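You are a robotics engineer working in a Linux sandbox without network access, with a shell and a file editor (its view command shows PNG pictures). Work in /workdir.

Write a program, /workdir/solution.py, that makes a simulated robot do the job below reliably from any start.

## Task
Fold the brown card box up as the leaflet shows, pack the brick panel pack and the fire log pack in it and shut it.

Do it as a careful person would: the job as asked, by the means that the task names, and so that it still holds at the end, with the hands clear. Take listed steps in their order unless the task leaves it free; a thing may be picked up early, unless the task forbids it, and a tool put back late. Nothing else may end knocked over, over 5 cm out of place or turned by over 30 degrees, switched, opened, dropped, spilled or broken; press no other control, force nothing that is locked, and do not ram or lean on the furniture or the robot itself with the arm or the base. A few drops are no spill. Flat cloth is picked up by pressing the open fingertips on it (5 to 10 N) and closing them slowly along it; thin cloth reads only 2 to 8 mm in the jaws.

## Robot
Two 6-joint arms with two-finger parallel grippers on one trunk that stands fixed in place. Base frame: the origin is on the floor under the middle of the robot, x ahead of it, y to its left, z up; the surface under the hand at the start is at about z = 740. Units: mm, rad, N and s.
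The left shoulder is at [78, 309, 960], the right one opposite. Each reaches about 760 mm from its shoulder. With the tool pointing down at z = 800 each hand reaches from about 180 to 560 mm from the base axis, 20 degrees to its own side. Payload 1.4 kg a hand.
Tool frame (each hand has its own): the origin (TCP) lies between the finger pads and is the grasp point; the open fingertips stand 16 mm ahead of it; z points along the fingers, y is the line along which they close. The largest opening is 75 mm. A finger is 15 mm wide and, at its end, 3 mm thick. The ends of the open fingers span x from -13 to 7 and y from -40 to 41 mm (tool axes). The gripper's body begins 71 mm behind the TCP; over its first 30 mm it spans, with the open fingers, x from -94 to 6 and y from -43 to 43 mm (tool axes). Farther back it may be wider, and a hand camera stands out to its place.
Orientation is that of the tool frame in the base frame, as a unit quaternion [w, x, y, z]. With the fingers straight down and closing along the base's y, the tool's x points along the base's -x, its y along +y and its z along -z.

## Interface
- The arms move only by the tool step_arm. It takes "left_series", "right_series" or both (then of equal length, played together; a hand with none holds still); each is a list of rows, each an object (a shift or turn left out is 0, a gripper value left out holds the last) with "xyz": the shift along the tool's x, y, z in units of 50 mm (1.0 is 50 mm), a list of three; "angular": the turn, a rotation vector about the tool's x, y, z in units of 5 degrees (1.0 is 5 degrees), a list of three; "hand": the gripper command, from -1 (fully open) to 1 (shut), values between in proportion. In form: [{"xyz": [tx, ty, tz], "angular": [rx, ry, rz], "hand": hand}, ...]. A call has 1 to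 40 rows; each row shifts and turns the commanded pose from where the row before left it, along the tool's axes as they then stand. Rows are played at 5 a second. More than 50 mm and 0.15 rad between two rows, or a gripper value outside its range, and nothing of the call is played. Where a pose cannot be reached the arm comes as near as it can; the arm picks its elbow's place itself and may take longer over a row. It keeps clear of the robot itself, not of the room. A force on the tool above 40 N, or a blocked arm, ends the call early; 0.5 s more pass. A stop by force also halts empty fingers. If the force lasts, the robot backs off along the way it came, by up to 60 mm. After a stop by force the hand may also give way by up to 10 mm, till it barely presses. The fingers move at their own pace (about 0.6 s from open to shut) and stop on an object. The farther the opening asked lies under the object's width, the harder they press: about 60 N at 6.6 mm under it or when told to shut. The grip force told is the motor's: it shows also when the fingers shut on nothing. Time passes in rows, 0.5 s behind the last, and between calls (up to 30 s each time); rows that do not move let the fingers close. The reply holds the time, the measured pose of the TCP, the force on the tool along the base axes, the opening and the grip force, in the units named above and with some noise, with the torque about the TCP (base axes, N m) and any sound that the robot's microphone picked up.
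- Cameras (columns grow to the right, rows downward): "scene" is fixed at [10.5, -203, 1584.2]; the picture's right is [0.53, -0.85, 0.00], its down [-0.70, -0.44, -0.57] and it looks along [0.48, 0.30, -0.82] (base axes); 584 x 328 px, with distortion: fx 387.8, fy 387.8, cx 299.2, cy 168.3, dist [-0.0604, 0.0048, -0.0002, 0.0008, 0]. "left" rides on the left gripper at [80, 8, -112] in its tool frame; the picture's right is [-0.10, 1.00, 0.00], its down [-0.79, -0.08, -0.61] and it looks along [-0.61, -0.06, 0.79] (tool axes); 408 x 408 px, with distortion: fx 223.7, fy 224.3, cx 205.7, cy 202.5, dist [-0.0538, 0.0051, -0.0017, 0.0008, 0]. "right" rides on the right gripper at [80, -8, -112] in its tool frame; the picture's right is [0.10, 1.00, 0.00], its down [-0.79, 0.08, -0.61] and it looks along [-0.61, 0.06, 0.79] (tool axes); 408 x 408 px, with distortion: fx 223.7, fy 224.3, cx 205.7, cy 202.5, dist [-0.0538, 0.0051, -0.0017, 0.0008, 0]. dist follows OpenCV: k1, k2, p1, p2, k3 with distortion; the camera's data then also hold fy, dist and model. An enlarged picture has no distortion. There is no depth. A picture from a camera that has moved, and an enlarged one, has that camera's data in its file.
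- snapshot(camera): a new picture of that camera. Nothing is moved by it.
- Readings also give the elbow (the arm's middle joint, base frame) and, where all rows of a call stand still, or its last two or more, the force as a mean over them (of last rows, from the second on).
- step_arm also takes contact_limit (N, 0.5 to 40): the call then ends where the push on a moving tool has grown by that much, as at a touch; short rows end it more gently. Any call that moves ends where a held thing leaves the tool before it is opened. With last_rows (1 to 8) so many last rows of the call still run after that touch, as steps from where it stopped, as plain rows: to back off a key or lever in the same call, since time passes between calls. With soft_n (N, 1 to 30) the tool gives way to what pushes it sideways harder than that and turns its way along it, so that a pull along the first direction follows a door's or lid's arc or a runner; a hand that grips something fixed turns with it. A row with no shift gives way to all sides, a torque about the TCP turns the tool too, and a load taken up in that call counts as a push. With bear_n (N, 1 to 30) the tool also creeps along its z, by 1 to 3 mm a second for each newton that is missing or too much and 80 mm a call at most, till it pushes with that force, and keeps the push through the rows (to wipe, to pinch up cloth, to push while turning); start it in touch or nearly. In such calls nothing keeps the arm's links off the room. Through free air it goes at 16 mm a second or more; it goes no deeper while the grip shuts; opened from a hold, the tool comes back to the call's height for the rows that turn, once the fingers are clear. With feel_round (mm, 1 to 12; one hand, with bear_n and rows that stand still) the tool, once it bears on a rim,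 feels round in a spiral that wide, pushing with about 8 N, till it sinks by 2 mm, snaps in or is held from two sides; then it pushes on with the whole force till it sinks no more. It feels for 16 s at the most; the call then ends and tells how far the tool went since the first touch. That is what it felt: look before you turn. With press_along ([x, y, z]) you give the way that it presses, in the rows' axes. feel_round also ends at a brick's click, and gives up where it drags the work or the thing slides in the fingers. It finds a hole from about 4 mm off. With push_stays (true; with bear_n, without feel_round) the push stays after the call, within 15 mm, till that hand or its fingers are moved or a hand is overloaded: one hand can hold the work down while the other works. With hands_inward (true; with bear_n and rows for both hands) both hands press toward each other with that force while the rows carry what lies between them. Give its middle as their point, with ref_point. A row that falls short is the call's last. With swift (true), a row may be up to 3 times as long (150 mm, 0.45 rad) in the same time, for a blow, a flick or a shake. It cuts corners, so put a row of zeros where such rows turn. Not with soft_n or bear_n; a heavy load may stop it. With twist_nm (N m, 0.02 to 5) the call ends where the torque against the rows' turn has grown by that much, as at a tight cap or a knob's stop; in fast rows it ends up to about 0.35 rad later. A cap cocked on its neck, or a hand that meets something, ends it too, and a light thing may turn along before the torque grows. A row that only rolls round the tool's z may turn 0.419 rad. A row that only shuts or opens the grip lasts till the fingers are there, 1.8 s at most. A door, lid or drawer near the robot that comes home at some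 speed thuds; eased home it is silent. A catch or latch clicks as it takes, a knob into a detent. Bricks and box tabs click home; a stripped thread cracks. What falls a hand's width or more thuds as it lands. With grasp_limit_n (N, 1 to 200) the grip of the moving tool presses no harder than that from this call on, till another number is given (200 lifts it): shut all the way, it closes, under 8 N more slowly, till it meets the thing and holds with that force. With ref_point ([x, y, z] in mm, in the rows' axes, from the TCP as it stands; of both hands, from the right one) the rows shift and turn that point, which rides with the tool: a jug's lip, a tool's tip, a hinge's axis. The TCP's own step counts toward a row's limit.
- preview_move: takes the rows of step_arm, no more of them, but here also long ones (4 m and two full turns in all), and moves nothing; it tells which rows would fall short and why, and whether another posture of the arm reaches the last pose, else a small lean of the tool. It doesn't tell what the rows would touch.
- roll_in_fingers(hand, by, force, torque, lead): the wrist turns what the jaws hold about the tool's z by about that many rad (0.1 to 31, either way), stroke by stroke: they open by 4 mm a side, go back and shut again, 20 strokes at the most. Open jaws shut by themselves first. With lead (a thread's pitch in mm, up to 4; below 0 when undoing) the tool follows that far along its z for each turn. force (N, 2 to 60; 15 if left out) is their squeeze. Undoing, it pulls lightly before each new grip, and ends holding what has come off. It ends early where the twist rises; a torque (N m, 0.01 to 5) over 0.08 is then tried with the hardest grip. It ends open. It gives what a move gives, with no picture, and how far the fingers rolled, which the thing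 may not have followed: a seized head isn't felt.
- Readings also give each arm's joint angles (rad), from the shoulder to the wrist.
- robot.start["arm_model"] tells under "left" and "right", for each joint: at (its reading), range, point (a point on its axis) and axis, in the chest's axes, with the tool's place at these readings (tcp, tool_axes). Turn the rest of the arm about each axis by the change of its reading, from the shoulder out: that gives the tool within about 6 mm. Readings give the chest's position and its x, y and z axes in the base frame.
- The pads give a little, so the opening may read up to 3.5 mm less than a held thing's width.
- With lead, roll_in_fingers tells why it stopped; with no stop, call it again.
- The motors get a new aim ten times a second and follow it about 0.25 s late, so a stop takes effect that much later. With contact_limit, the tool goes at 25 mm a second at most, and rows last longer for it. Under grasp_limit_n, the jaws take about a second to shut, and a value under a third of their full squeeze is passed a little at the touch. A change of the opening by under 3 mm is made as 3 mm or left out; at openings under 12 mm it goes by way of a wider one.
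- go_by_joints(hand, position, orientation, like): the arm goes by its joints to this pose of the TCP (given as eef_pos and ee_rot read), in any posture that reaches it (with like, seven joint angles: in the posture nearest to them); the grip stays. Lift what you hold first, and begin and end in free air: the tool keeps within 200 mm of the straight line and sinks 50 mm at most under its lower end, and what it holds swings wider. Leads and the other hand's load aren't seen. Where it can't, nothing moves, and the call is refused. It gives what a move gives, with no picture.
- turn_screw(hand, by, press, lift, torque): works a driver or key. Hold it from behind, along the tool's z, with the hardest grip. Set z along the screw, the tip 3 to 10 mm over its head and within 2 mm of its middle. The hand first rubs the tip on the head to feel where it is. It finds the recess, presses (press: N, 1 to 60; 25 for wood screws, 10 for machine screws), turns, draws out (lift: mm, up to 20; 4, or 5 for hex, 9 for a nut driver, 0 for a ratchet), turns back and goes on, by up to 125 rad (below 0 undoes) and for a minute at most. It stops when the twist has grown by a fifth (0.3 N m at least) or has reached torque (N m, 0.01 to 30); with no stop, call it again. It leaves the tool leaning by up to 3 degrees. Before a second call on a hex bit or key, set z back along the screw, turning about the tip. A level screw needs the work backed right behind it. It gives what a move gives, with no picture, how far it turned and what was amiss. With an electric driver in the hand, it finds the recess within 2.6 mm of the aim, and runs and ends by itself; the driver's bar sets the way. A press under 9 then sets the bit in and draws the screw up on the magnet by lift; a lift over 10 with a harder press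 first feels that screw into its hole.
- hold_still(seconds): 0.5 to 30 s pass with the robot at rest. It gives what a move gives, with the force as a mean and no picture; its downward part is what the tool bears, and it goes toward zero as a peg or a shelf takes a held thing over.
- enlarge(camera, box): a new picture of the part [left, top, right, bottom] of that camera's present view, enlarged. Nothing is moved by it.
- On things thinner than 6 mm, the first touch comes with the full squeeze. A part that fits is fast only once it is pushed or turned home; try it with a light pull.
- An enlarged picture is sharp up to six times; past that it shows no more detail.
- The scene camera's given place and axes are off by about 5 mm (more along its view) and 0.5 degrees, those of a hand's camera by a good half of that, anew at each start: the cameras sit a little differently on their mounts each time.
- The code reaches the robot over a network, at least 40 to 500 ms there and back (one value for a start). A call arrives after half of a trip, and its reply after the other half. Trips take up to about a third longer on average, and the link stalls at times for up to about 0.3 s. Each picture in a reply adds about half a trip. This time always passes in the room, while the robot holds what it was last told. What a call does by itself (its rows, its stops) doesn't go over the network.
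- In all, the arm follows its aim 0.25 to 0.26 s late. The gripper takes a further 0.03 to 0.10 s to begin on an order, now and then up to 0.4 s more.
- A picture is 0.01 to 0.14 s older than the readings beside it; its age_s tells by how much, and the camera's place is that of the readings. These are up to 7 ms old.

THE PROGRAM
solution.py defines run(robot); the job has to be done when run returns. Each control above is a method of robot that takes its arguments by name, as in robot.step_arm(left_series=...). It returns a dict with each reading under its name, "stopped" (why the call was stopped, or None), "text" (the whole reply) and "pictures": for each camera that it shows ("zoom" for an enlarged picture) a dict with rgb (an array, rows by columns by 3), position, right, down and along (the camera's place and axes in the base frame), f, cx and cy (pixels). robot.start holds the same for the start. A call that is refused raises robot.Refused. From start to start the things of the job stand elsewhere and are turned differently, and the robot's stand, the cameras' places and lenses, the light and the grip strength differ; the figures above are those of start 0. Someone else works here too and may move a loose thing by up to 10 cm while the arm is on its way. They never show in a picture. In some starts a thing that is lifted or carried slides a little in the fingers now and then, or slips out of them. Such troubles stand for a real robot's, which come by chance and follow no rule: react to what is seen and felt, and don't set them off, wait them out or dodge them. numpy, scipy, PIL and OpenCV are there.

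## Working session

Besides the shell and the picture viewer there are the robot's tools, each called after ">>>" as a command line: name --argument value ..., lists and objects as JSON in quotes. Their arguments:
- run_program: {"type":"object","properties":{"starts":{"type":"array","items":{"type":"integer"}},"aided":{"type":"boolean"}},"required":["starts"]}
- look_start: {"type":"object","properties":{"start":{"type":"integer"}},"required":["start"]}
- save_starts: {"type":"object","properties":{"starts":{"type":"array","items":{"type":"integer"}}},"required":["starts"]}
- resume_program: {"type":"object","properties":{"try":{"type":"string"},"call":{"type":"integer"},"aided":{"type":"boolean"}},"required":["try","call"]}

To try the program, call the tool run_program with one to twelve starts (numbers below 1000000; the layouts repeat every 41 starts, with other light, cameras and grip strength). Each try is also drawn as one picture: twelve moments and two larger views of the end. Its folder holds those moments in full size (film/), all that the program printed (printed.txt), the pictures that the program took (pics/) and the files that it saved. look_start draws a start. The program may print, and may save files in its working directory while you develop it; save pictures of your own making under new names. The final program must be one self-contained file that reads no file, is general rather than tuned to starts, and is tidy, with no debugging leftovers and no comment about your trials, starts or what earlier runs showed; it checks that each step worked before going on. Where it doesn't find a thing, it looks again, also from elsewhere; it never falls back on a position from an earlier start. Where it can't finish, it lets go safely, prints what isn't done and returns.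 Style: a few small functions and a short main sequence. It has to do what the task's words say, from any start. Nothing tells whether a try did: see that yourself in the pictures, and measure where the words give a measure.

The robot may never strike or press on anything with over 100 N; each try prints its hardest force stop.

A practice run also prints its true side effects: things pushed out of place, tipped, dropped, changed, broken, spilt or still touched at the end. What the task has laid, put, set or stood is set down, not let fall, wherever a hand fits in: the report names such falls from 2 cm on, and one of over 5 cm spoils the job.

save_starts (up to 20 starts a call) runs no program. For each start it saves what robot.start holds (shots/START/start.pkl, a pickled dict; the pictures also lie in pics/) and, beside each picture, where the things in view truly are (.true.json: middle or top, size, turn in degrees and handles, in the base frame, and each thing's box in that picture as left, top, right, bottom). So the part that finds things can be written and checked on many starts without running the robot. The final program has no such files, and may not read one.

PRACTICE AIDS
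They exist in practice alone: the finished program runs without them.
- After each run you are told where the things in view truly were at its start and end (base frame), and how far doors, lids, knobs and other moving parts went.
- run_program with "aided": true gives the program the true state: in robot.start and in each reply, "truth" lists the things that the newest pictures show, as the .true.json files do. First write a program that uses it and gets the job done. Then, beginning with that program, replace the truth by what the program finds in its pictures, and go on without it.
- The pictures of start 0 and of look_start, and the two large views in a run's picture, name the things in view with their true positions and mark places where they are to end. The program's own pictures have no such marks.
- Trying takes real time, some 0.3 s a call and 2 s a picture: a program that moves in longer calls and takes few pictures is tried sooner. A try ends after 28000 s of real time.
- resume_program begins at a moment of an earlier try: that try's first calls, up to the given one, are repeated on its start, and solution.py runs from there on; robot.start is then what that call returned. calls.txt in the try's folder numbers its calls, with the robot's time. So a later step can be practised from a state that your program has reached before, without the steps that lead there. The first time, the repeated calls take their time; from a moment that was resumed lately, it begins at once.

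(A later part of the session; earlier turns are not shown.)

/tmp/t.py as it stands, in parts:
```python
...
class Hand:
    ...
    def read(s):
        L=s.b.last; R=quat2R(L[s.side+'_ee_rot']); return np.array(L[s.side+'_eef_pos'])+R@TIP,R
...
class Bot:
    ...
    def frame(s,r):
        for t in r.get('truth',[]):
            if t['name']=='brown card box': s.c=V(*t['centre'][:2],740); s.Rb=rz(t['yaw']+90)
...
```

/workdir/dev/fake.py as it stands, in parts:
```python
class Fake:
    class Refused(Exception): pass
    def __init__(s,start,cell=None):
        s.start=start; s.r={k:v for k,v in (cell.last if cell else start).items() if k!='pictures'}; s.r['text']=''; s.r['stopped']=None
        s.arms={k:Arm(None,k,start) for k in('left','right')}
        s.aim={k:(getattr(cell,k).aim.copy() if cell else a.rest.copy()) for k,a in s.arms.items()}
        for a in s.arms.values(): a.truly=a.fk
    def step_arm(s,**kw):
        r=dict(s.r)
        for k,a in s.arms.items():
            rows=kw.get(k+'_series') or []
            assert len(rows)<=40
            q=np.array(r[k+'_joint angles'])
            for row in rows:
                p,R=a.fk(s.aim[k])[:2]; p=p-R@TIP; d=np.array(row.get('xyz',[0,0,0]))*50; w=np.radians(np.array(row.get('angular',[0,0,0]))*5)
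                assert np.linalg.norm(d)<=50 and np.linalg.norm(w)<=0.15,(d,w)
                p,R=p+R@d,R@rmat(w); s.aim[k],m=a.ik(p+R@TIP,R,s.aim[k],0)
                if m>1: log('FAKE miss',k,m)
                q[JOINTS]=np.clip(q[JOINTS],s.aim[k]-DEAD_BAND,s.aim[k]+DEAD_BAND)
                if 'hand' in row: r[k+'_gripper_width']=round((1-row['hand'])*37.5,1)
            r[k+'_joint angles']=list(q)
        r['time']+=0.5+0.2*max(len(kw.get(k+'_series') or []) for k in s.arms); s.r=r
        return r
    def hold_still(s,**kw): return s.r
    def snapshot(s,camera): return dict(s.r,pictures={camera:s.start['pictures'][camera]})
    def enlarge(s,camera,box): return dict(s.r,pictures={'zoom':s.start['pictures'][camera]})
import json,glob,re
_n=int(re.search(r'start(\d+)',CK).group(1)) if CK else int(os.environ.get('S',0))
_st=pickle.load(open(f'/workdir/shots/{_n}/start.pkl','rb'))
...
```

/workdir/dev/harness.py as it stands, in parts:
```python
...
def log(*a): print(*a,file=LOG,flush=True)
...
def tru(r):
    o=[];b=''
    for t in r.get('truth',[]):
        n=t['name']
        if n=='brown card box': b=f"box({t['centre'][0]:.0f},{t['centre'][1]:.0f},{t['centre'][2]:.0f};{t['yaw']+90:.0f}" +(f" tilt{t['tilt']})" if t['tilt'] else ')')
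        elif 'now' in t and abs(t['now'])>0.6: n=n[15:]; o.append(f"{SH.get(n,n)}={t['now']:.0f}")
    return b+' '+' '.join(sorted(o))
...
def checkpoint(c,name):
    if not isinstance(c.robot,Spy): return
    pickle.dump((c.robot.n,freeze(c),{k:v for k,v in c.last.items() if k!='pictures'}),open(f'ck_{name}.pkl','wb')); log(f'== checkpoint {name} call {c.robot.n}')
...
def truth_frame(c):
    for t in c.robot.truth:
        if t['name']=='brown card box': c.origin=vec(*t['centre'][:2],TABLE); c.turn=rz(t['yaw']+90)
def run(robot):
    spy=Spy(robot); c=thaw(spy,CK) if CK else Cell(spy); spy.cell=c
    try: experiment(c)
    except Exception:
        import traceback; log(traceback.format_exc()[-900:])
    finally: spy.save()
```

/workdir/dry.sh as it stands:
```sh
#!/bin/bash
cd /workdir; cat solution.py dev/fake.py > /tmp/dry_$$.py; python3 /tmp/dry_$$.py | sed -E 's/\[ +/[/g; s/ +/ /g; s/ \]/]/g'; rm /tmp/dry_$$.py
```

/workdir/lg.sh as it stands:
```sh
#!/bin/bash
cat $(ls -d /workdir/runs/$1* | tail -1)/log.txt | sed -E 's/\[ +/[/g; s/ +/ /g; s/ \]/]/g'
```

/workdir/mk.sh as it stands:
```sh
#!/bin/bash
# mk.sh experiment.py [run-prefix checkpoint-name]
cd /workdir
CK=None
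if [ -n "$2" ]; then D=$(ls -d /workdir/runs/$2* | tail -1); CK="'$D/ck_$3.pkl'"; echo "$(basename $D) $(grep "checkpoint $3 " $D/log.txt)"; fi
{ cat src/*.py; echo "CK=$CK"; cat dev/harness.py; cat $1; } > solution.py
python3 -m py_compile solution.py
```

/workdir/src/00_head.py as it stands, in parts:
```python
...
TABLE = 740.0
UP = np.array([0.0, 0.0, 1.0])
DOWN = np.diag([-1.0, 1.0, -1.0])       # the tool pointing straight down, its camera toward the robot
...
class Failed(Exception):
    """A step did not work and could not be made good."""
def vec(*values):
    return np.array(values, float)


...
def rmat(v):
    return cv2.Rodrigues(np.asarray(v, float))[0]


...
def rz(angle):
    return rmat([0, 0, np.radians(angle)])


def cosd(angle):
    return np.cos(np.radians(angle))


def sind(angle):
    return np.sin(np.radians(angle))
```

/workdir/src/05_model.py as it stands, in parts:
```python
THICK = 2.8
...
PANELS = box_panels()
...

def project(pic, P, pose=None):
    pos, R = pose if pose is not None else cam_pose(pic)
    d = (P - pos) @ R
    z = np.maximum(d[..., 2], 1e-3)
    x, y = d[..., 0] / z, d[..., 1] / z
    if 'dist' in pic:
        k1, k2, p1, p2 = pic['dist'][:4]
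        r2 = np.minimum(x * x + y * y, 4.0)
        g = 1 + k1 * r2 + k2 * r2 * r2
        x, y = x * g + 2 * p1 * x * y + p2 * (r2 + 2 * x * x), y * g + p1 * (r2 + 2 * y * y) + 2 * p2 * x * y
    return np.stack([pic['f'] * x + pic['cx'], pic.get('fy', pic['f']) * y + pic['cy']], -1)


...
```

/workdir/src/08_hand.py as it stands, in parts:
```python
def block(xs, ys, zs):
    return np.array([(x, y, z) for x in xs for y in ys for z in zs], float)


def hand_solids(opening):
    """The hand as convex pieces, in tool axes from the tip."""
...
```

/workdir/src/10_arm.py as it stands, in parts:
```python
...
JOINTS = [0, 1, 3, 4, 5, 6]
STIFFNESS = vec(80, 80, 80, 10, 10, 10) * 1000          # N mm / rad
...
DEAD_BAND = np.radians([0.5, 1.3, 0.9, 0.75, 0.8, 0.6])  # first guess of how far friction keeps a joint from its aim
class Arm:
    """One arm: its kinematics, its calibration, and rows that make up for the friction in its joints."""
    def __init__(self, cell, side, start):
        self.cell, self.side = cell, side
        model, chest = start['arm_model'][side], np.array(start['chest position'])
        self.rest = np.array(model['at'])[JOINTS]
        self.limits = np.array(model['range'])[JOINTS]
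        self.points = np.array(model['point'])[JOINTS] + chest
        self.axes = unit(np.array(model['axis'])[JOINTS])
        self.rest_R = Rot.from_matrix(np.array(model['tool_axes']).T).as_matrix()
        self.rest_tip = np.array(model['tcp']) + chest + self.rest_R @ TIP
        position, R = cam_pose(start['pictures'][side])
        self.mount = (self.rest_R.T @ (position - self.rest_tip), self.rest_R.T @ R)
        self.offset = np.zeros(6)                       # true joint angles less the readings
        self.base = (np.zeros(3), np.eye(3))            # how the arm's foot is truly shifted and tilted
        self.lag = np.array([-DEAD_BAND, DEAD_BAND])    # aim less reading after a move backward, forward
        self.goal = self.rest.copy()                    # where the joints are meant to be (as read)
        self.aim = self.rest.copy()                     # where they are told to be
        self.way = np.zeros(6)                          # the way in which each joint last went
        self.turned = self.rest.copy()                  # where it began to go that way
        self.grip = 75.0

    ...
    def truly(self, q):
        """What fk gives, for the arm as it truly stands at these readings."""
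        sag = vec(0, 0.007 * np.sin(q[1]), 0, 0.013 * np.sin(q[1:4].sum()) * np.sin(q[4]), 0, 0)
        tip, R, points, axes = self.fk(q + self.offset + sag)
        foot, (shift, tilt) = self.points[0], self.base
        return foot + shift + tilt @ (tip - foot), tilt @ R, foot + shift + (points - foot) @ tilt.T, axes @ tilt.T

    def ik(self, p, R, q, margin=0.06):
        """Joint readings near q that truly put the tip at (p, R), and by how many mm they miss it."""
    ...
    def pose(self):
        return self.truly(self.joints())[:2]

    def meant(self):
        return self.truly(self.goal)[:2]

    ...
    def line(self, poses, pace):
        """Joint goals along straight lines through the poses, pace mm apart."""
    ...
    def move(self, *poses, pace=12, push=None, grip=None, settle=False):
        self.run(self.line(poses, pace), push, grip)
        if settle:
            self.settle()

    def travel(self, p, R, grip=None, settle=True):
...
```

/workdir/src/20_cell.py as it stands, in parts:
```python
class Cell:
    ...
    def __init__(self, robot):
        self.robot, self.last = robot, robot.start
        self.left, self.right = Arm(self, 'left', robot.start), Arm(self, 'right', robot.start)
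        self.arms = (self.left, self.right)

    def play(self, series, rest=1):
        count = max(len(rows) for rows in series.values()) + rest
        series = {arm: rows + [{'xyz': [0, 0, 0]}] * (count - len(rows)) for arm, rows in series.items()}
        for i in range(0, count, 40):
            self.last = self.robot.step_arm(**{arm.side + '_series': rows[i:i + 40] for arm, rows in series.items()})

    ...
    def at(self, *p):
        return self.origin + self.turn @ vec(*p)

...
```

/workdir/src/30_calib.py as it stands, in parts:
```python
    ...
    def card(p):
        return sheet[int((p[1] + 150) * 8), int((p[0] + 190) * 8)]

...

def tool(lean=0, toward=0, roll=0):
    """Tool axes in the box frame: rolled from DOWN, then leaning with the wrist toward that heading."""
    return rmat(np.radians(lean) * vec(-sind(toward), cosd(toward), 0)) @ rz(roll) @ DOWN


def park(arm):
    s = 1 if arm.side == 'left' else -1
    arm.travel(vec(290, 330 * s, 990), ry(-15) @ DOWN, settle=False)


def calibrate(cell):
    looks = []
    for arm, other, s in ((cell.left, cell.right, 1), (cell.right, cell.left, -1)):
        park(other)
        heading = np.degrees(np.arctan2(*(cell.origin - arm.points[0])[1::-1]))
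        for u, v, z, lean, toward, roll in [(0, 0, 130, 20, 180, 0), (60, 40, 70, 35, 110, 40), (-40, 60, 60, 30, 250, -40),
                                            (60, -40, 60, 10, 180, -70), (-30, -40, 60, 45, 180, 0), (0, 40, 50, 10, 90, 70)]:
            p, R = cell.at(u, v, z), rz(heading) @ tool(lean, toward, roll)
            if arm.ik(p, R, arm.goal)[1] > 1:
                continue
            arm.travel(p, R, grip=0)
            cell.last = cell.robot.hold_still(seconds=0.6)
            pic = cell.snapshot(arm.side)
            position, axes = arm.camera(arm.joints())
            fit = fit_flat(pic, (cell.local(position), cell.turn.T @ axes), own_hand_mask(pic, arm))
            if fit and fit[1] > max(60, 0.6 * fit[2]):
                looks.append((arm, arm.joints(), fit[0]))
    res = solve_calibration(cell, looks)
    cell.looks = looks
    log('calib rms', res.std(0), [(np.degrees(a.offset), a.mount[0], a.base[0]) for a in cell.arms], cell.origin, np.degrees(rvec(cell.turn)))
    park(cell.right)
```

View /workdir/pics/a.png

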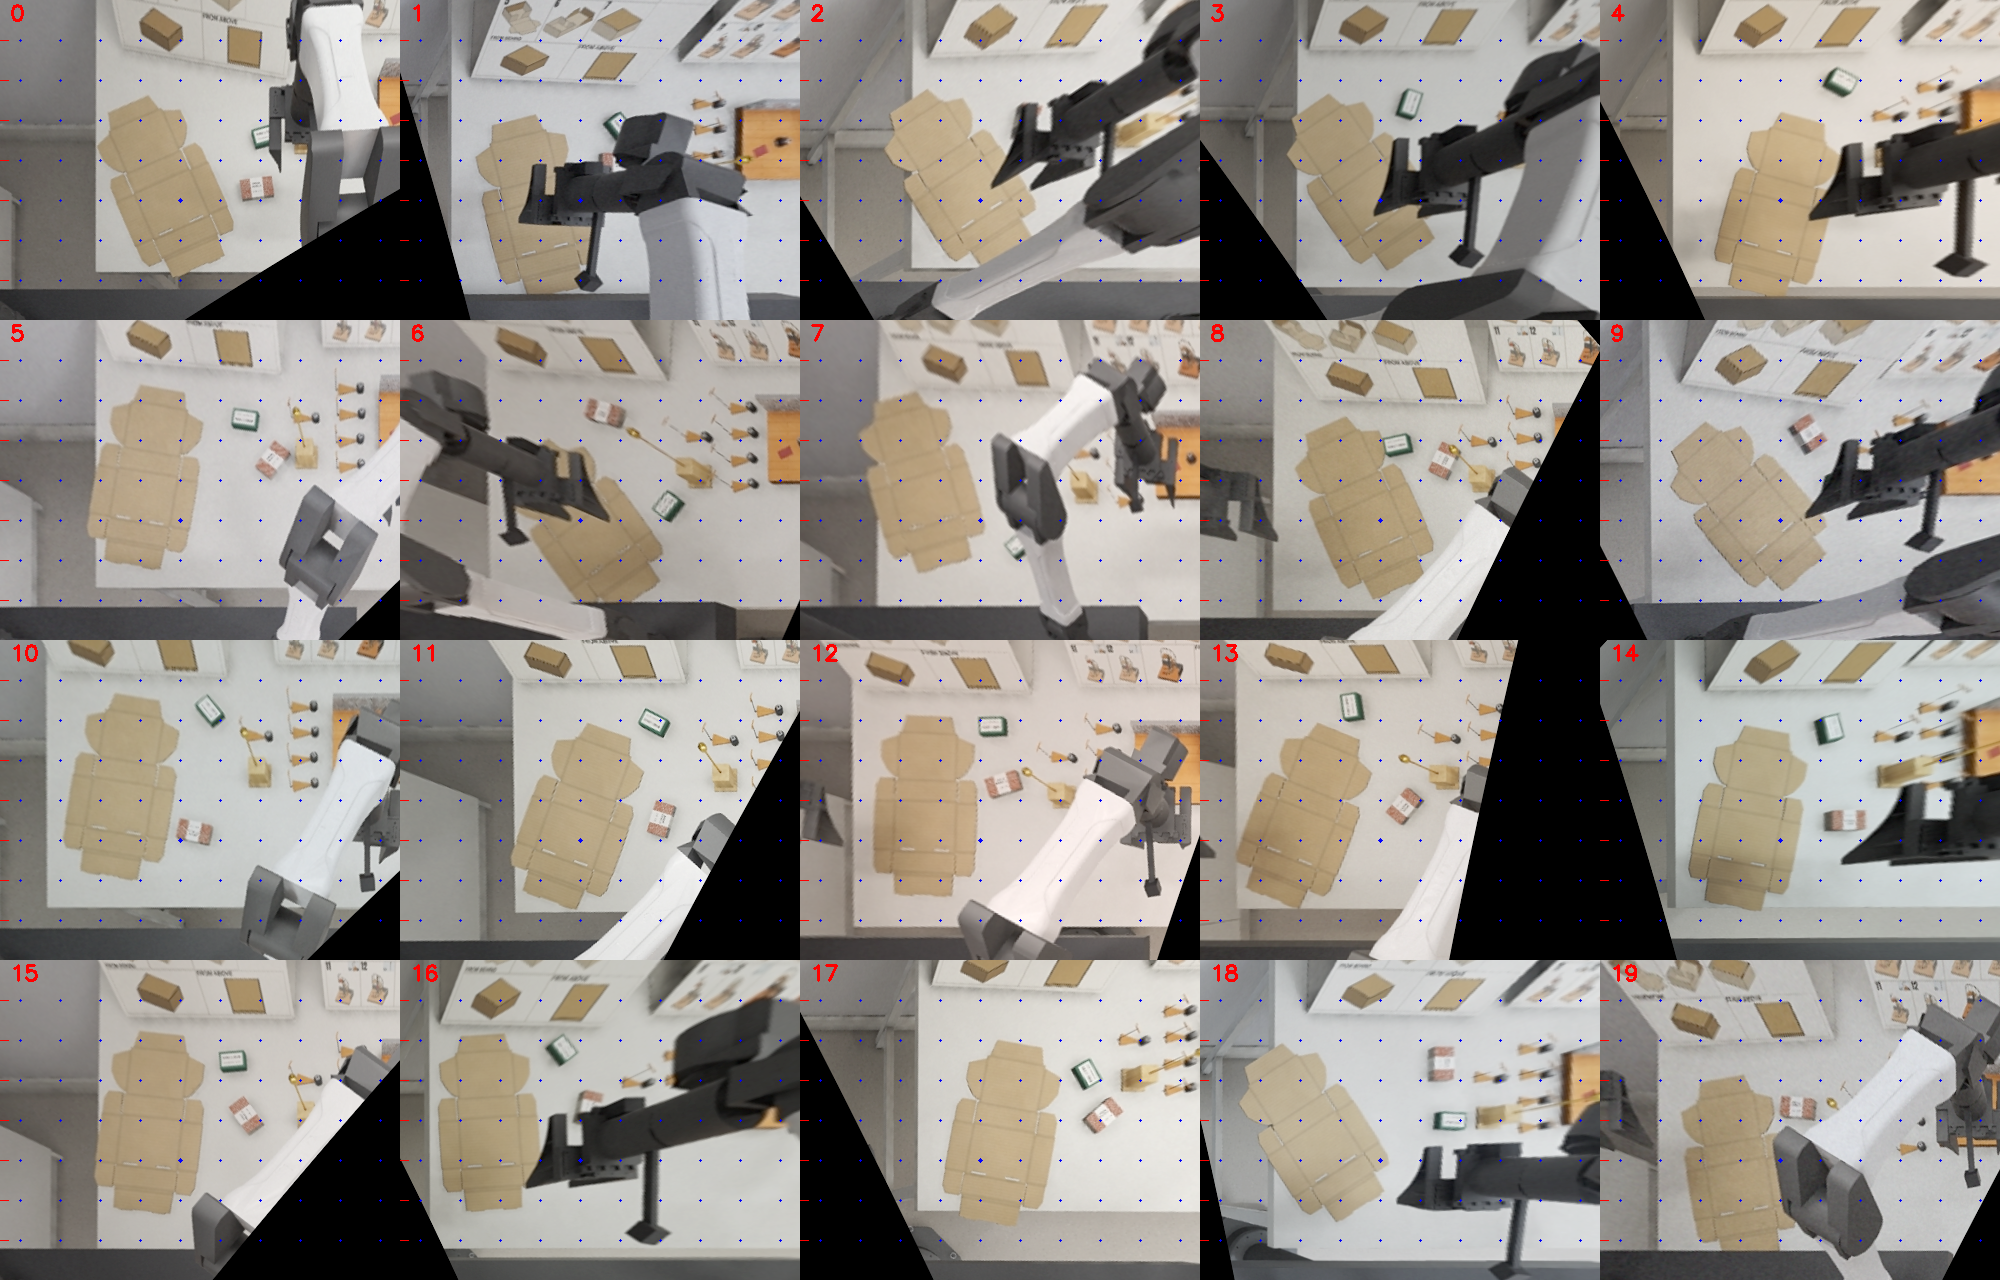

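```bash
cd /workdir && python3 - <<'E'
s=open('src/05_model.py').read()
s=s.replace('''def project(pic''','''def panel_frames(angles):
    """name: (R, t) that takes the panel from the flat blank to its place in the box frame."""
    frames = {'floor': (np.eye(3), np.zeros(3))}
    for name, (parent, point, axis, _) in PANELS.items():
        if parent:
            (R, t), point = frames[parent], vec(*point, THICK / 2)
            turn = rmat(vec(*axis, 0) * np.radians(angles.get(name, 0)))
            frames[name] = (R @ turn, t + R @ (point - turn @ point))
    return frames


def crease(name, angles, along=0):
    """A point of the panel's crease, and the way in which the panel points when flat and when folded square."""
    parent, point, axis, _ = PANELS[name]
    R, t = panel_frames(angles)[parent]
    return R @ (vec(*point, THICK / 2) + along * np.abs(vec(*axis, 0))) + t, R @ np.cross(UP, vec(*axis, 0)), R @ UP


def project(pic''')
open('src/05_model.py','w').write(s)

s=open('src/30_calib.py').read()
a=s.index('def tool('); b=s.index('def park')
s=s[:a]+s[b:]
s=s.replace("""for u, v, z, lean, toward, roll in [(0, 0, 130, 20, 180, 0), (60, 40, 70, 35, 110, 40), (-40, 60, 60, 30, 250, -40),
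                                            (60, -40, 60, 10, 180, -70), (-30, -40, 60, 45, 180, 0), (0, 40, 50, 10, 90, 70)]:
            p, R = cell.at(u, v, z), rz(heading) @ tool(lean, toward, roll)""","""for u, v, z, *attitude in [(0, 0, 130, -20, 0, 0), (60, 40, 70, -12, 33, 40), (-40, 60, 60, -10, -28, -40),
                                   (60, -40, 60, -10, 0, -70), (-30, -40, 60, -45, 0, 0), (0, 40, 50, 0, 10, 70)]:
            p, R = cell.at(u, v, z), rz(heading) @ tool(*attitude)""")
open('src/30_calib.py','w').write(s)
s=open('src/08_hand.py').read()
s+='''

def tool(lean_x=0, lean_y=0, roll=0):
    """Tool axes: rolled from DOWN, then with the wrist leaning by so much toward x and y."""
    return rmat(np.radians(vec(-lean_y, lean_x, 0))) @ rz(roll) @ DOWN


def foremost(R, way, y=(-3, 3)):
    """The corner of the fingers' end that lies foremost along the way, from the tip."""
    corners = block((-5, 6.5), y, (0,)) @ R.T
    return corners[np.argmax(corners @ way)]
'''
open('src/08_hand.py','w').write(s)
s=open('src/20_cell.py').read()
s=s.replace("        self.arms = (self.left, self.right)\n","        self.arms = (self.left, self.right)\n        self.angles = dict.fromkeys(PANELS, 0.0)\n")
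open('src/20_cell.py','w').write(s)
s=open('src/10_arm.py').read()
s=s.replace("        self.cell, self.side = cell, side\n","        self.cell, self.side, self.sign = cell, side, 1 if side == 'left' else -1\n")
s+='''
    def reaches(self, poses):
        q = self.rest
        for p, R in poses:
            q, miss = self.ik(p, R, q, margin=0.16)
            if miss > 0.5:
                return False
        return True

    def follow(self, steps, pace=12, rest=1):
        """Go through (position, axes, force) in one call."""
        rows = []
        for p, R, push in steps:
            rows += self.rows(self.line([(p, R)], pace), push)
        self.cell.play({self: rows}, rest)

    def insist(self, way, force, most):
        """Push harder along the way till the tip is where it is meant to be; tells how far short it stays."""
        tip, _, points, axes = self.truly(self.goal)
        give = np.sum((np.cross(axes, tip - points) @ way) ** 2 / STIFFNESS)
        while (short := (tip - self.pose()[0]) @ way) > 1.5 and force < most:
            force = min(most, force + max(0.5, short / give))
            self.run([self.goal], push=way * force, rest=2)
        return short
'''
open('src/10_arm.py','w').write(s)
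E
cat > src/50_fold.py <<'E'


# ---------------------------------------------------------------- folding

def attitude(arm, points, options):
    """The first of these tool axes (box frame) with which the arm reaches all the points."""
    cell = arm.cell
    for R in options:
        if arm.reaches([(cell.at(*p), cell.turn @ R) for p in points]):
            return R
    raise Failed(f'the {arm.side} arm cannot reach the box at {np.round(points[0])}')


def go(arm, p, R, height, grip=0):
    """Up to that height, over, and down to the point p of the box frame."""
    cell = arm.cell
    rise(arm, height)
    arm.travel(cell.at(*p[:2], height), cell.turn @ R, grip=grip, settle=False)
    arm.move((cell.at(*p), None), pace=20, settle=True)


def rise(arm, height):
    p = arm.meant()[0]
    if p[2] < TABLE + height - 1:
        arm.move((p + UP * min(10, TABLE + height - p[2]), None), (vec(*p[:2], TABLE + height), None), pace=20)


def hold(arm, u, v, R, height=75, force=12):
    """Press the shut fingers on the card."""
    p = vec(u, v, THICK - foremost(R, -UP)[2])
    go(arm, p + 7 * UP, R, height)
    arm.follow([(arm.cell.at(*p), None, -UP * f) for f in (1, force / 2, force)], pace=4)


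def lift(arm, hinge, out, length, R, height=75, top=70, squeeze=7):
    """Raise a flap that lies flat: the pad of one open finger presses on its edge and swings it up."""
    cell = arm.cell
    y = 20 * np.sign(R[:, 1] @ out)
    to_tip = -foremost(R, out * -0.01 - UP, (y,)) + UP * 3 * abs(R[2, 1])
    hinge = vec(*hinge[:2], 0) + to_tip
    go(arm, hinge + out * (length + 8) + 5 * UP, R, height, grip=40)
    arm.follow([(cell.at(*hinge + out * (length + d)), None, cell.turn @ (-out * f - UP * down))
                for d, f, down in ((8, 0, 2), (0, 0, 2), (0, squeeze / 2, 2), (0, squeeze, 1))], pace=3, rest=2)
    steps = []
    for a in range(10, top + 1, 10):
        along, across = out * cosd(a) + UP * sind(a), UP * cosd(a) - out * sind(a)
        steps.append((cell.at(*hinge + along * length), None, cell.turn @ (across * min(a / 4, 3) - along * squeeze)))
    arm.follow(steps, pace=50, rest=0)


def swing(arm, hinge, flat, square, radius, first, last, R, force, most):
    """Push a flap round its crease with the shut fingers, from the first angle to the last."""
    cell, steps = arm.cell, []
    for a in np.linspace(first, last, int(abs(last - first) / 8) + 2):
        across = square * cosd(a) - flat * sind(a)
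        p = hinge + radius * (flat * cosd(a) + square * sind(a)) - across * (THICK / 2 + foremost(R, across) @ across)
        steps.append((cell.at(*p), cell.turn @ R, cell.turn @ across * force * min(1, abs(a - first) / 50)))
    arm.follow(steps)
    if most:
        return arm.insist(cell.turn @ across, force, most)
E
cat >> dev/harness.py <<'E'
LONG={'left side':'left side','right side':'right side','front wall':'front','wall top':'top','inner wall':'inner','back wall':'back','lid':'lid','lid flap':'tuck','left lid wing':'left wing','right lid wing':'right wing'}
def sync(c,pose=True,**expect):
    """dev: take pose and angles from the truth"""
    if 'Fake' in type(c.robot._r).__name__:
        c.angles.update({k.replace('_',' '):v for k,v in expect.items()}); return
    if pose: truth_frame(c)
    for t in c.robot.truth:
        n=t['name'][15:]
        if 'now' in t and t['name'].startswith('brown card box'): c.angles[LONG.get(n,n)]=t['now']
def note(c,s): log('  >',s,f"#{c.robot.n}",tru({'truth':c.robot.truth}))
E
python3 - <<'E'
s=open('/workdir/dev/fake.py').read()
s=s.replace("import json,glob,re\n",'''from scipy.spatial import cKDTree
def cloud(opening):
    rng=np.random.default_rng(0); P=[]
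    for S in hand_solids(opening)+[block((60,108),(-30,30),(-112,-160)),block((-20,80),(-8,8),(-140,-160))]:
        for i in range(len(S)):
            for j in range(i): P.append(np.linspace(S[i],S[j],int(np.linalg.norm(S[i]-S[j])/7)+2))
    return np.vstack(P)
_cl={}
def body(a,q,g):
    g=int(round(g/5)*5)
    if g not in _cl: _cl[g]=cloud(g)
    p,R,pts,_=a.truly(q); H=_cl[g]@R.T+p
    links=np.vstack([np.linspace(pts[i],pts[i+1],12) for i in (1,2,3)]+[np.linspace(pts[4],p+R@vec(-44,0,-150),5)])
    return H,_cl[g],links
def boxcloud(c):
    P=[];N=[]
    for n,(R,t) in panel_frames(c.angles).items():
        o=np.array(PANELS[n][3],float); E=np.vstack([np.linspace(a,b,int(np.linalg.norm(a-b)/4)+2) for a,b in zip(o,np.roll(o,-1,0))]); E=np.vstack([E,(E+E.mean(0))/2])
        P.append((np.c_[E,np.full(len(E),1.4)]@R.T+t)@c.turn.T+c.origin); N+=[n]*len(E)
    return np.vstack(P),N
WORST={}
def clearance(f):
    c=f.spy.cell
    if not hasattr(c,'origin'): return
    B={a.side:body(a,a.now,f.g[a.side]) for a in c.arms}
    (H1,_,L1),(H2,_,L2)=B.values(); t1,t2=cKDTree(H1),cKDTree(H2)
    d={'hands':min(t1.query(H2)[0].min(),t1.query(L2)[0].min()-36,t2.query(L1)[0].min()-36,cKDTree(L1).query(L2)[0].min()-72)}
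    P,N=boxcloud(c); T=cKDTree(P)
    for k,(H,loc,L) in B.items():
        hi=loc[:,2]<-55; dd,ii=T.query(H[hi]); j=dd.argmin(); d[f'{k}{"cam" if loc[hi][j,0]>20 else ""}-{N[ii[j]]}']=dd[j]
        d[k+'-table']=H[hi,2].min()-TABLE
    for k,v in d.items(): WORST[k]=min(WORST.get(k,999),v)
_note=note
def note(c,s):
    log('  >',s,{k:int(v) for k,v in WORST.items() if v<(30 if k=='hands' else 12)}); WORST.clear()
_Spy=Spy
class Spy(_Spy):
    def __init__(s,r): super().__init__(r); r.spy=s
import json,glob,re
''')
s=s.replace('''        r=dict(s.r)
        for k,a in s.arms.items():''','''        r=dict(s.r); c=s.spy.cell; s.g={k:r[k+'_gripper_width'] for k in s.arms}
        for A in c.arms:
            if not hasattr(A,'now'): A.now=A.goal
        n=max(len(kw.get(k+'_series') or []) for k in s.arms)
        G={A.side:A.trace[:] for A in c.arms}
        for i in range(max(map(len,G.values()))):
            for A in c.arms:
                if i<len(G[A.side]): A.now=G[A.side][i]
                s.g[A.side]=A.grip
            clearance(s)
        for A in c.arms: A.trace.clear()
        for k,a in s.arms.items():''')
s=s.replace("q[JOINTS]=np.clip(q[JOINTS],s.aim[k]-DEAD_BAND,s.aim[k]+DEAD_BAND)","q[JOINTS]=getattr(c,k).goal")
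s=s.replace("class Fake:",'''_rows=Arm.rows
def rows_(self,goals,push=None):
    self.__dict__.setdefault('_t',[]).extend(goals); return _rows(self,goals,push)
Arm.rows=rows_; Arm.trace=property(lambda s:s.__dict__.setdefault('_t',[])); Arm.learn=lambda s:None
class Fake:''')
open('/workdir/dev/fake.py','w').write(s)
E
cat > dev/s1.py <<'E'
def side(c,arm,other):
    s=arm.sign; name=arm.side+' side'
    hold(other,0,-25*s,attitude(other,[vec(0,-25*s,0),vec(0,-25*s,75)],[tool(-k,-22*s,20*s) for k in (0,10,20,30)]))
    note(c,'hold')
    h,f,q=crease(name,c.angles)
    R=attitude(arm,[h+f*60,h+UP*80],[tool(-k,6*s) for k in (0,10,20,30)])
    lift(arm,h,f,50.8,R); note(c,'lift'); rise(arm,85); sync(c,**{name:35}); note(c,'lifted')
    R=attitude(arm,[h+f*60,h-f*35+UP*80],[tool(-k,20*s) for k in (0,10,20,30)])
    go(arm,h+f*62+UP*8,R,85)
    short=swing(arm,h,f,q,42,12,137,R,3,6); note(c,f'over {short:.1f}')
    swing(arm,h,f,q,42,137,60,R,0,0); sync(c,**{name:77}); note(c,'rest'); rise(arm,80)
def ears(c,arm,other):
    s=arm.sign
    for end in ('front','back'):
        name=f'{arm.side} {end} ear'
        h,f,q=crease(name,c.angles,s*106)
        R=attitude(arm,[h+f*50,h+q*50+UP*50,h+f*50+UP*50],[tool(-k,8*s) for k in (0,10,20,30,35)])
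        go(arm,h+f*45-q*14,R,80)
        short=swing(arm,h,f,q,45,-12,160,R,1.5,3); note(c,f'{name} over {short:.1f}')
        swing(arm,h,f,q,45,160,75,R,0,0); sync(c,**{name:90}); rise(arm,80); note(c,'rest')
def away(arm):
    rise(arm,90); arm.travel(vec(300,230*arm.sign,900),tool(0,10*arm.sign),settle=False)
def experiment(c):
    truth_frame(c); c.trust=1; c.robot.verbose=False
    if 'Fake' not in type(c.robot._r).__name__: calibrate(c)
    checkpoint(c,'calib')
    L,R=c.arms
    away(R); side(c,R,L); away(L); side(c,L,R); checkpoint(c,'sides')
    ears(c,L,R); away(R); away(L)
    hold(L,0,25,tool(0,22,-20)); ears(c,R,L); away(R); away(L); checkpoint(c,'ears')
    c.snapshot('scene')
E
./mk.sh dev/s1.py && time ./dry.sh | cut -c1-200
```

```text
== checkpoint calib call 0
 > hold {}
 > lift {'hands': 28}
 > lifted {}
 > over 1.2 {'hands': 24}
 > rest {'hands': 24}
 > hold {'right-right side': 11}
 > lift {'hands': 28, 'right-right side': 11}
 > lifted {'right-right side': 11}
 > over 0.6 {'hands': 24, 'right-right side': 11}
 > rest {'hands': 24, 'right-right side': 11}
== checkpoint sides call 37
 > left front ear over 0.3 {'hands': 11, 'right-right side': 11}
 > rest {'hands': 11, 'right-right side': 11}
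 > left back ear over 0.0 {'hands': 2, 'right-right side': 11}
 > rest {'hands': 2, 'right-right side': 11}
 > right front ear over 1.6 {'hands': 4, 'left-left back ear': 4}
 > rest {'hands': 11, 'left-left back ear': 4}
 > right back ear over 0.6 {'hands': 4, 'left-left back ear': 4}
 > rest {'hands': 4, 'left-left back ear': 4}
== checkpoint ears call 79
real	0m13.849s
user	0m12.368s
sys	0m0.216s
```

```bash
cd /workdir && sed -i 's/\[tool(-k,-22\*s,20\*s) for k in (0,10,20,30)\]/[tool(-k,-17*s,0) for k in (12,20,30)]/; s/hold(other,0,-25\*s,attitude(other,\[vec(0,-25\*s,0),vec(0,-25\*s,75)\]/hold(other,0,-35*s,attitude(other,[vec(0,-35*s,0),vec(0,-35*s,75)]/; s/tool(-k,8\*s) for/tool(-k,25*s) for/; s/hold(L,0,25,tool(0,22,-20))/hold(L,0,35,tool(-12,17))/' dev/s1.py && ./mk.sh dev/s1.py && ./dry.sh | cut -c1-200
```

```text
== checkpoint calib call 0
 > hold {}
 > lift {}
 > lifted {}
 > over 1.2 {}
 > rest {}
 > hold {}
 > lift {}
 > lifted {}
 > over 0.6 {}
 > rest {}
== checkpoint sides call 33
 > left front ear over 0.3 {}
 > rest {}
 > left back ear over -0.2 {}
 > rest {}
 > right front ear over 0.8 {}
 > rest {}
 > right back ear over 0.6 {}
 > rest {}
== checkpoint ears call 72
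```

>>> run_program --starts '[0]' --aided true

```text
start 0: the program ran to its end; ended at 283 s after 148 calls; force stops 0; side effects: none; picture: runs/015_start0/film.png
truly, at the start (base frame, mm): brown card box middle [400.0, 26.0, 741.0], turned -66.0 degrees; brick panel pack middle [437.0, -188.0, 748.0], turned -82.0 degrees; brown card box inside top [402.0, 27.0, 743.0], turned -66.0 degrees; fire log pack middle [567.0, -209.0, 748.0], turned -74.0 degrees; brass tie rod middle [555.0, -309.0, 836.0], turned 90.0 degrees; brown card box right front ear middle [359.0, -103.0, 741.0], turned to -0.0 degrees (shut 90.0, open 0.0); brown card box right side middle [441.0, -67.0, 741.0], turned to -0.0 degrees (shut 90.0, open 0.0); stair tread middle [532.0, -420.0, 773.0], turned 96.0 degrees; brown card box inner wall middle [265.0, -32.0, 741.0], turned to -0.0 degrees (shut 90.0, open 0.0); brown card box wall top middle [292.0, -21.0, 741.0], turned to -0.0 degrees (shut 90.0, open 0.0); stair tread middle [653.0, -307.0, 773.0], turned 84.0 degrees; brown card box front wall middle [318.0, -10.0, 741.0], turned to -0.0 degrees (shut 90.0, open 0.0); brown card box right back ear middle [523.0, -31.0, 741.0], turned to 0.0 degrees (shut 90.0, open 0.0); brown card box left back ear middle [441.0, 156.0, 741.0], turned to 0.0 degrees (shut 90.0, open 0.0); brown card box left lid wing middle [526.0, 181.0, 741.0], turned to 0.0 degrees (shut 90.0, open 0.0); brown card box back wall middle [483.0, 62.0, 741.0], turned to -0.0 degrees (shut 90.0, open 0.0)
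truly, at the end (base frame, mm): brown card box middle [405.0, 67.0, 742.0], turned -65.0 degrees; brick panel pack middle [437.0, -188.0, 748.0], turned -82.0 degrees; brown card box inside top [407.0, 68.0, 743.0], turned -65.0 degrees; fire log pack middle [567.0, -209.0, 748.0], turned -74.0 degrees; brown card box left side middle [363.0, 160.0, 742.0], turned to 0.0 degrees (shut 90.0, open 0.0); brown card box left front ear middle [281.0, 122.0, 742.0], turned to 0.2 degrees (shut 90.0, open 0.0); brown card box right front ear middle [359.0, -48.0, 765.0], turned to 1.3 degrees (shut 90.0, open 0.0); brown card box left back ear middle [444.0, 197.0, 742.0], turned to 0.0 degrees (shut 90.0, open 0.0); brass tie rod middle [555.0, -309.0, 836.0], turned 90.0 degrees; brown card box front wall middle [324.0, 30.0, 742.0], turned to 0.2 degrees (shut 90.0, open 0.0); brown card box inner wall middle [272.0, 6.0, 742.0], turned to -0.0 degrees (shut 90.0, open 0.0); brown card box wall top middle [297.0, 18.0, 742.0], turned to 0.0 degrees (shut 90.0, open 0.0); brown card box right side middle [441.0, -11.0, 765.0], turned to 68.3 degrees (shut 90.0, open 0.0); brown card box back wall middle [487.0, 105.0, 742.0], turned to -0.0 degrees (shut 90.0, open 0.0); brown card box left lid wing middle [529.0, 224.0, 742.0], turned to 0.0 degrees (shut 90.0, open 0.0); brown card box lid middle [564.0, 140.0, 742.0], turned to -0.0 degrees (shut 90.0, open 0.0)
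truly, parts that move: brown card box right front ear turns from 90 (shut) to 0 (open) degrees: -0 at the start, -0.5 to 1.4 on the way, 1.3 at the end; brown card box right side turns from 90 (shut) to 0 (open) degrees: -0 at the start, -0 to 134.1 on the way, 68.3 at the end; brown card box inner wall turns from 90 (shut) to 0 (open) degrees: -0 at the start, -0 to -0 on the way, -0 at the end; brown card box wall top turns from 90 (shut) to 0 (open) degrees: -0 at the start, -0 to -0 on the way, 0 at the end; brown card box front wall turns from 90 (shut) to 0 (open) degrees: -0 at the start, -0 to 0.2 on the way, 0.2 at the end; brown card box right back ear turns from 90 (shut) to 0 (open) degrees: 0 at the start, -2.8 to 1.4 on the way, 1.4 at the end; brown card box left back ear turns from 90 (shut) to 0 (open) degrees: 0 at the start, 0 to 0 on the way, 0 at the end; brown card box left lid wing turns from 90 (shut) to 0 (open) degrees: 0 at the start, 0 to 0 on the way, 0 at the end
```

```bash
cd /workdir && ./lg.sh | cut -c1-300
```

```text
calib rms [1. 0.7 1. 0.5 0.5 0.9] [(array([-0.2, 0. , 0.7, 2.6, 1.6, 1.5]), array([78.1, 7.4, -128.6]), array([11.9, -4.3, -0.1])), (array([0.5, 0.5, -0. , -1.3, 0.4, 0.2]), array([80.1, -8.4, -126.]), array([-0.5, -3.7, 0.9]))] [400. 26. 740.] [0. 0. 24.]
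== checkpoint calib call 57
 > hold #63 box(400,26,741;24) 
 > lift #71 box(400,26,741;24) RS=69
 > lifted #72 box(400,26,741;24) RS=32
 > over -0.4 #76 box(400,26,741;24) RS=134
 > rest #77 box(400,26,741;24) RS=69
 > hold #84 box(400,26,741;24) RS=69
 > lift #88 box(403,24,741;23) RS=69
 > lifted #89 box(403,24,741;23) RS=69
 > over -5.1 #94 box(403,24,741;23) RS=69
 > rest #95 box(403,24,741;23) RS=69
== checkpoint sides call 96
#98 179s L[-109.1 108.3 20.3] e[-3.1 2.3 32.9] box(403,24,741;23) RS=69 left hand out of reach, approached as far as the arm can: row 4 (row 4: the arm would meet the robot's body; short by 16.0 mm and 0.0 rad)
#99 180s L[-108. 106.7 20.] e[-1.9 0.7 32.6] box(403,24,741;23) RS=69 left hand out of reach, approached as far as the arm can: row 1 (row 1: the arm would meet the robot's body; short by 9.0 mm and 0.017 rad)
#100 181s L[-108.1 106.9 19.8] e[-2.1 0.9 32.4] box(403,24,741;23) RS=69 left hand out of reach, approached as far as the arm can: row 1 (row 1: the arm would meet the robot's body; short by 4.0 mm and 0.0 rad)
 > left front ear over 28.2 #104 box(403,24,741;23) RS=69
 > rest #106 box(403,24,741;23) RS=69
 > left back ear over 17.4 #114 box(403,24,741;23) RS=69
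 > rest #116 box(403,24,741;23) RS=69
 > right front ear over -5.3 #132 box(407,55,742;18) RF=1 RS=54
 > rest #134 box(407,55,742;18) RF=1 RS=54
 > right back ear over -15.5 #141 box(396,52,742;13) RB=1 RF=1 RS=81
 > rest #143 box(405,67,741;25) RB=1 RF=1 RS=68
== checkpoint ears call 147
```

```bash
cd /workdir && sed -n 78,90p runs/015_start0/calls.txt && cat > dev/e10.py <<'E'
def experiment(c):
    L,R=c.arms; arm,other=L,R; s=1; name='left side'
    c.robot.verbose=False
    hold(other,0,-35*s,tool(-12,-17*s)); checkpoint(c,'holdR')
    for squeeze in (7,7,9):
        truth_frame(c)
        h,f,q=crease(name,c.angles)
        c.robot.verbose=2
        lift(arm,h,f,50.8,tool(0,6),squeeze=squeeze); c.robot.verbose=False; c.snapshot('left'); rise(arm,85); sync(c,**{name:35}); note(c,'lifted')
        if c.angles[name]>15: break
E
./mk.sh dev/e10.py 015 calib && ./dry.sh | tail -3 | cut -c1-200
```

```text
78 139.7 s step_arm
79 141.7 s step_arm
80 144.4 s step_arm
81 146.3 s step_arm
82 147.9 s step_arm
83 149.2 s step_arm
84 150.8 s step_arm
85 153.1 s step_arm
86 154.7 s step_arm
87 157.2 s step_arm
88 159.3 s step_arm
89 160.7 s step_arm
90 162.6 s step_arm
015_start0 == checkpoint calib call 57
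#71 121s L[-3.7 107.9 2.4] e[1.4 0.5 0.1] w40.0 F[0.8 -2. 0.2] lag[1.7 0.5 -2.2 -7. -5.5 2.6] box(400,26,741;24) 
#72 123s L[-4.2 74. 50.4] e[0.8 0. 0.3] w40.0 F[0.8 -2. 0.2] lag[1.5 1.9 -1.1 -5.5 -0.9 2.] box(400,26,741;24) 
 > lifted {}
```

>>> resume_program --try "015_start0" --call 57 --aided true

```text
start 0: the program ran to its end; ended at 135 s after 21 calls; force stops 0; side effects: order box is still touched; picture: runs/016_start0/film.png
truly, at the start (base frame, mm): brown card box middle [400.0, 26.0, 741.0], turned -66.0 degrees; brick panel pack middle [437.0, -188.0, 748.0], turned -82.0 degrees; brown card box inside top [402.0, 27.0, 743.0], turned -66.0 degrees; fire log pack middle [567.0, -209.0, 748.0], turned -74.0 degrees; brass tie rod middle [555.0, -309.0, 836.0], turned 90.0 degrees; brown card box right front ear middle [359.0, -103.0, 741.0], turned to -0.0 degrees (shut 90.0, open 0.0); brown card box right side middle [441.0, -67.0, 741.0], turned to -0.0 degrees (shut 90.0, open 0.0); stair tread middle [532.0, -420.0, 773.0], turned 96.0 degrees; brown card box inner wall middle [265.0, -32.0, 741.0], turned to -0.0 degrees (shut 90.0, open 0.0); brown card box wall top middle [292.0, -21.0, 741.0], turned to -0.0 degrees (shut 90.0, open 0.0); stair tread middle [653.0, -307.0, 773.0], turned 84.0 degrees; brown card box front wall middle [318.0, -10.0, 741.0], turned to -0.0 degrees (shut 90.0, open 0.0); brown card box right back ear middle [523.0, -31.0, 741.0], turned to 0.0 degrees (shut 90.0, open 0.0); brown card box left back ear middle [441.0, 156.0, 741.0], turned to 0.0 degrees (shut 90.0, open 0.0); brown card box left lid wing middle [526.0, 181.0, 741.0], turned to 0.0 degrees (shut 90.0, open 0.0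); brown card box back wall middle [483.0, 62.0, 741.0], turned to -0.0 degrees (shut 90.0, open 0.0)
truly, at the end (base frame, mm): brown card box middle [403.0, 22.0, 741.0], turned -67.0 degrees; brown card box inside top [405.0, 23.0, 743.0], turned -67.0 degrees; fire log pack middle [567.0, -209.0, 748.0], turned -74.0 degrees; brown card box right side middle [443.0, -72.0, 742.0], turned to 0.0 degrees (shut 90.0, open 0.0); brown card box left side middle [364.0, 115.0, 751.0], turned to 22.3 degrees (shut 90.0, open 0.0); brown card box front wall middle [320.0, -13.0, 742.0], turned to 0.0 degrees (shut 90.0, open 0.0); brown card box right front ear middle [360.0, -107.0, 742.0], turned to 0.0 degrees (shut 90.0, open 0.0); brown card box back wall middle [486.0, 58.0, 742.0], turned to 0.0 degrees (shut 90.0, open 0.0); brown card box right back ear middle [525.0, -36.0, 742.0], turned to 0.0 degrees (shut 90.0, open 0.0); brown card box wall top middle [294.0, -24.0, 742.0], turned to -0.0 degrees (shut 90.0, open 0.0); brown card box left front ear middle [281.0, 79.0, 751.0], turned to 0.0 degrees (shut 90.0, open 0.0); brown card box left back ear middle [446.0, 150.0, 751.0], turned to 0.0 degrees (shut 90.0, open 0.0); brown card box inner wall middle [268.0, -36.0, 742.0], turned to 0.0 degrees (shut 90.0, open 0.0); brown card box lid middle [563.0, 91.0, 742.0], turned to -0.0 degrees (shut 90.0, open 0.0); brown card box right lid wing middle [602.0, 9.0, 742.0], turned to 0.0 degrees (shut 90.0, open 0.0); brown card box left lid wing middle [530.0, 176.0, 742.0], turned to 0.0 degrees (shut 90.0, open 0.0)
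truly, parts that move: brown card box right front ear turns from 90 (shut) to 0 (open) degrees: -0 at the start, -0 to -0 on the way, 0 at the end; brown card box right side turns from 90 (shut) to 0 (open) degrees: -0 at the start, -0 to -0 on the way, 0 at the end; brown card box inner wall turns from 90 (shut) to 0 (open) degrees: -0 at the start, -0 to -0 on the way, 0 at the end; brown card box wall top turns from 90 (shut) to 0 (open) degrees: -0 at the start, -0 to -0 on the way, -0 at the end; brown card box front wall turns from 90 (shut) to 0 (open) degrees: -0 at the start, -0 to -0 on the way, 0 at the end; brown card box right back ear turns from 90 (shut) to 0 (open) degrees: 0 at the start, 0 to 0 on the way, 0 at the end; brown card box left back ear turns from 90 (shut) to 0 (open) degrees: 0 at the start, 0 to 0 on the way, 0 at the end; brown card box left lid wing turns from 90 (shut) to 0 (open) degrees: 0 at the start, 0 to 0 on the way, 0 at the end
```

```bash
cd /workdir && ./lg.sh | cut -c1-300
```

```text
== checkpoint holdR call 64
#65 115s L[-7.2 116. 75.3] e[-2.2 0.6 0.3] w39.9 F[-0. 0.2 1.1] lag[0.4 1.3 0.7 -0.9 -0.9 0.5] box(400,26,741;24) 
#66 116s L[-8.2 117.3 6.7] e[-3.2 1.9 -0.7] w39.9 F[-0.3 -0.3 2.1] lag[0.5 0.9 0.9 -1.4 -0.8 0.6] box(400,26,741;24) 
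#67 118s L[-5.3 115.1 8.1] e[-0.3 -0.4 0.7] w39.9 F[2.1 -2.2 -1.] lag[-0.6 -1.4 0.9 -1.2 -0.8 -0.6] box(400,26,741;24) 
#68 120s L[-4.9 105.6 3.] e[0.1 -1.8 0.6] w40.6 F[-2.8 10.4 3.2] lag[1.3 0.1 -1.7 -7.5 -5.2 2.1] box(400,26,741;24) 
#69 122s L[4.4 46.1 47.7] e[9.4 -27.8 -2.5] w39.9 F[-2.9 4.5 -0.4] lag[0.5 1.1 -1.2 1.4 0.6 0.7] box(402,23,741;24) 
 > lifted #71 box(402,23,741;24) 
#72 125s L[-4.7 113.9 75.6] e[0.3 -1.6 0.6] w39.9 F[2.3 -3.7 -0.3] lag[-0.7 -1.2 0.6 -0.7 -0.8 -0.8] box(402,23,741;24) 
#73 127s L[-5.5 115.8 5.6] e[-0.5 0.4 -1.8] w39.9 F[-0.2 -0.9 1.9] lag[-0.5 0.9 0.4 -0.5 -0.8 -0.7] box(402,23,741;24) 
#74 128s L[-5.1 115.4 7.] e[-0.1 0. -0.4] w39.9 F[-3.9 3.5 0.5] lag[-0.5 0.8 -0.7 0.7 0.9 -0.7] box(402,23,741;24) 
#75 131s L[-2.3 104.3 3.5] e[2.7 -3.2 1.1] w40.6 F[-2. 8.1 1.4] lag[1.2 0.3 -1.9 -6.7 -4. 2.2] box(403,23,741;23) 
#76 133s L[-2.1 85.4 42.2] e[2.9 11.4 -7.9] w40.6 F[-1.6 9.7 3.5] lag[1.6 1.3 -2.2 -5. -3. 2.5] box(403,22,741;23) LS=52 
 > lifted #78 box(403,22,741;23) LS=22
```

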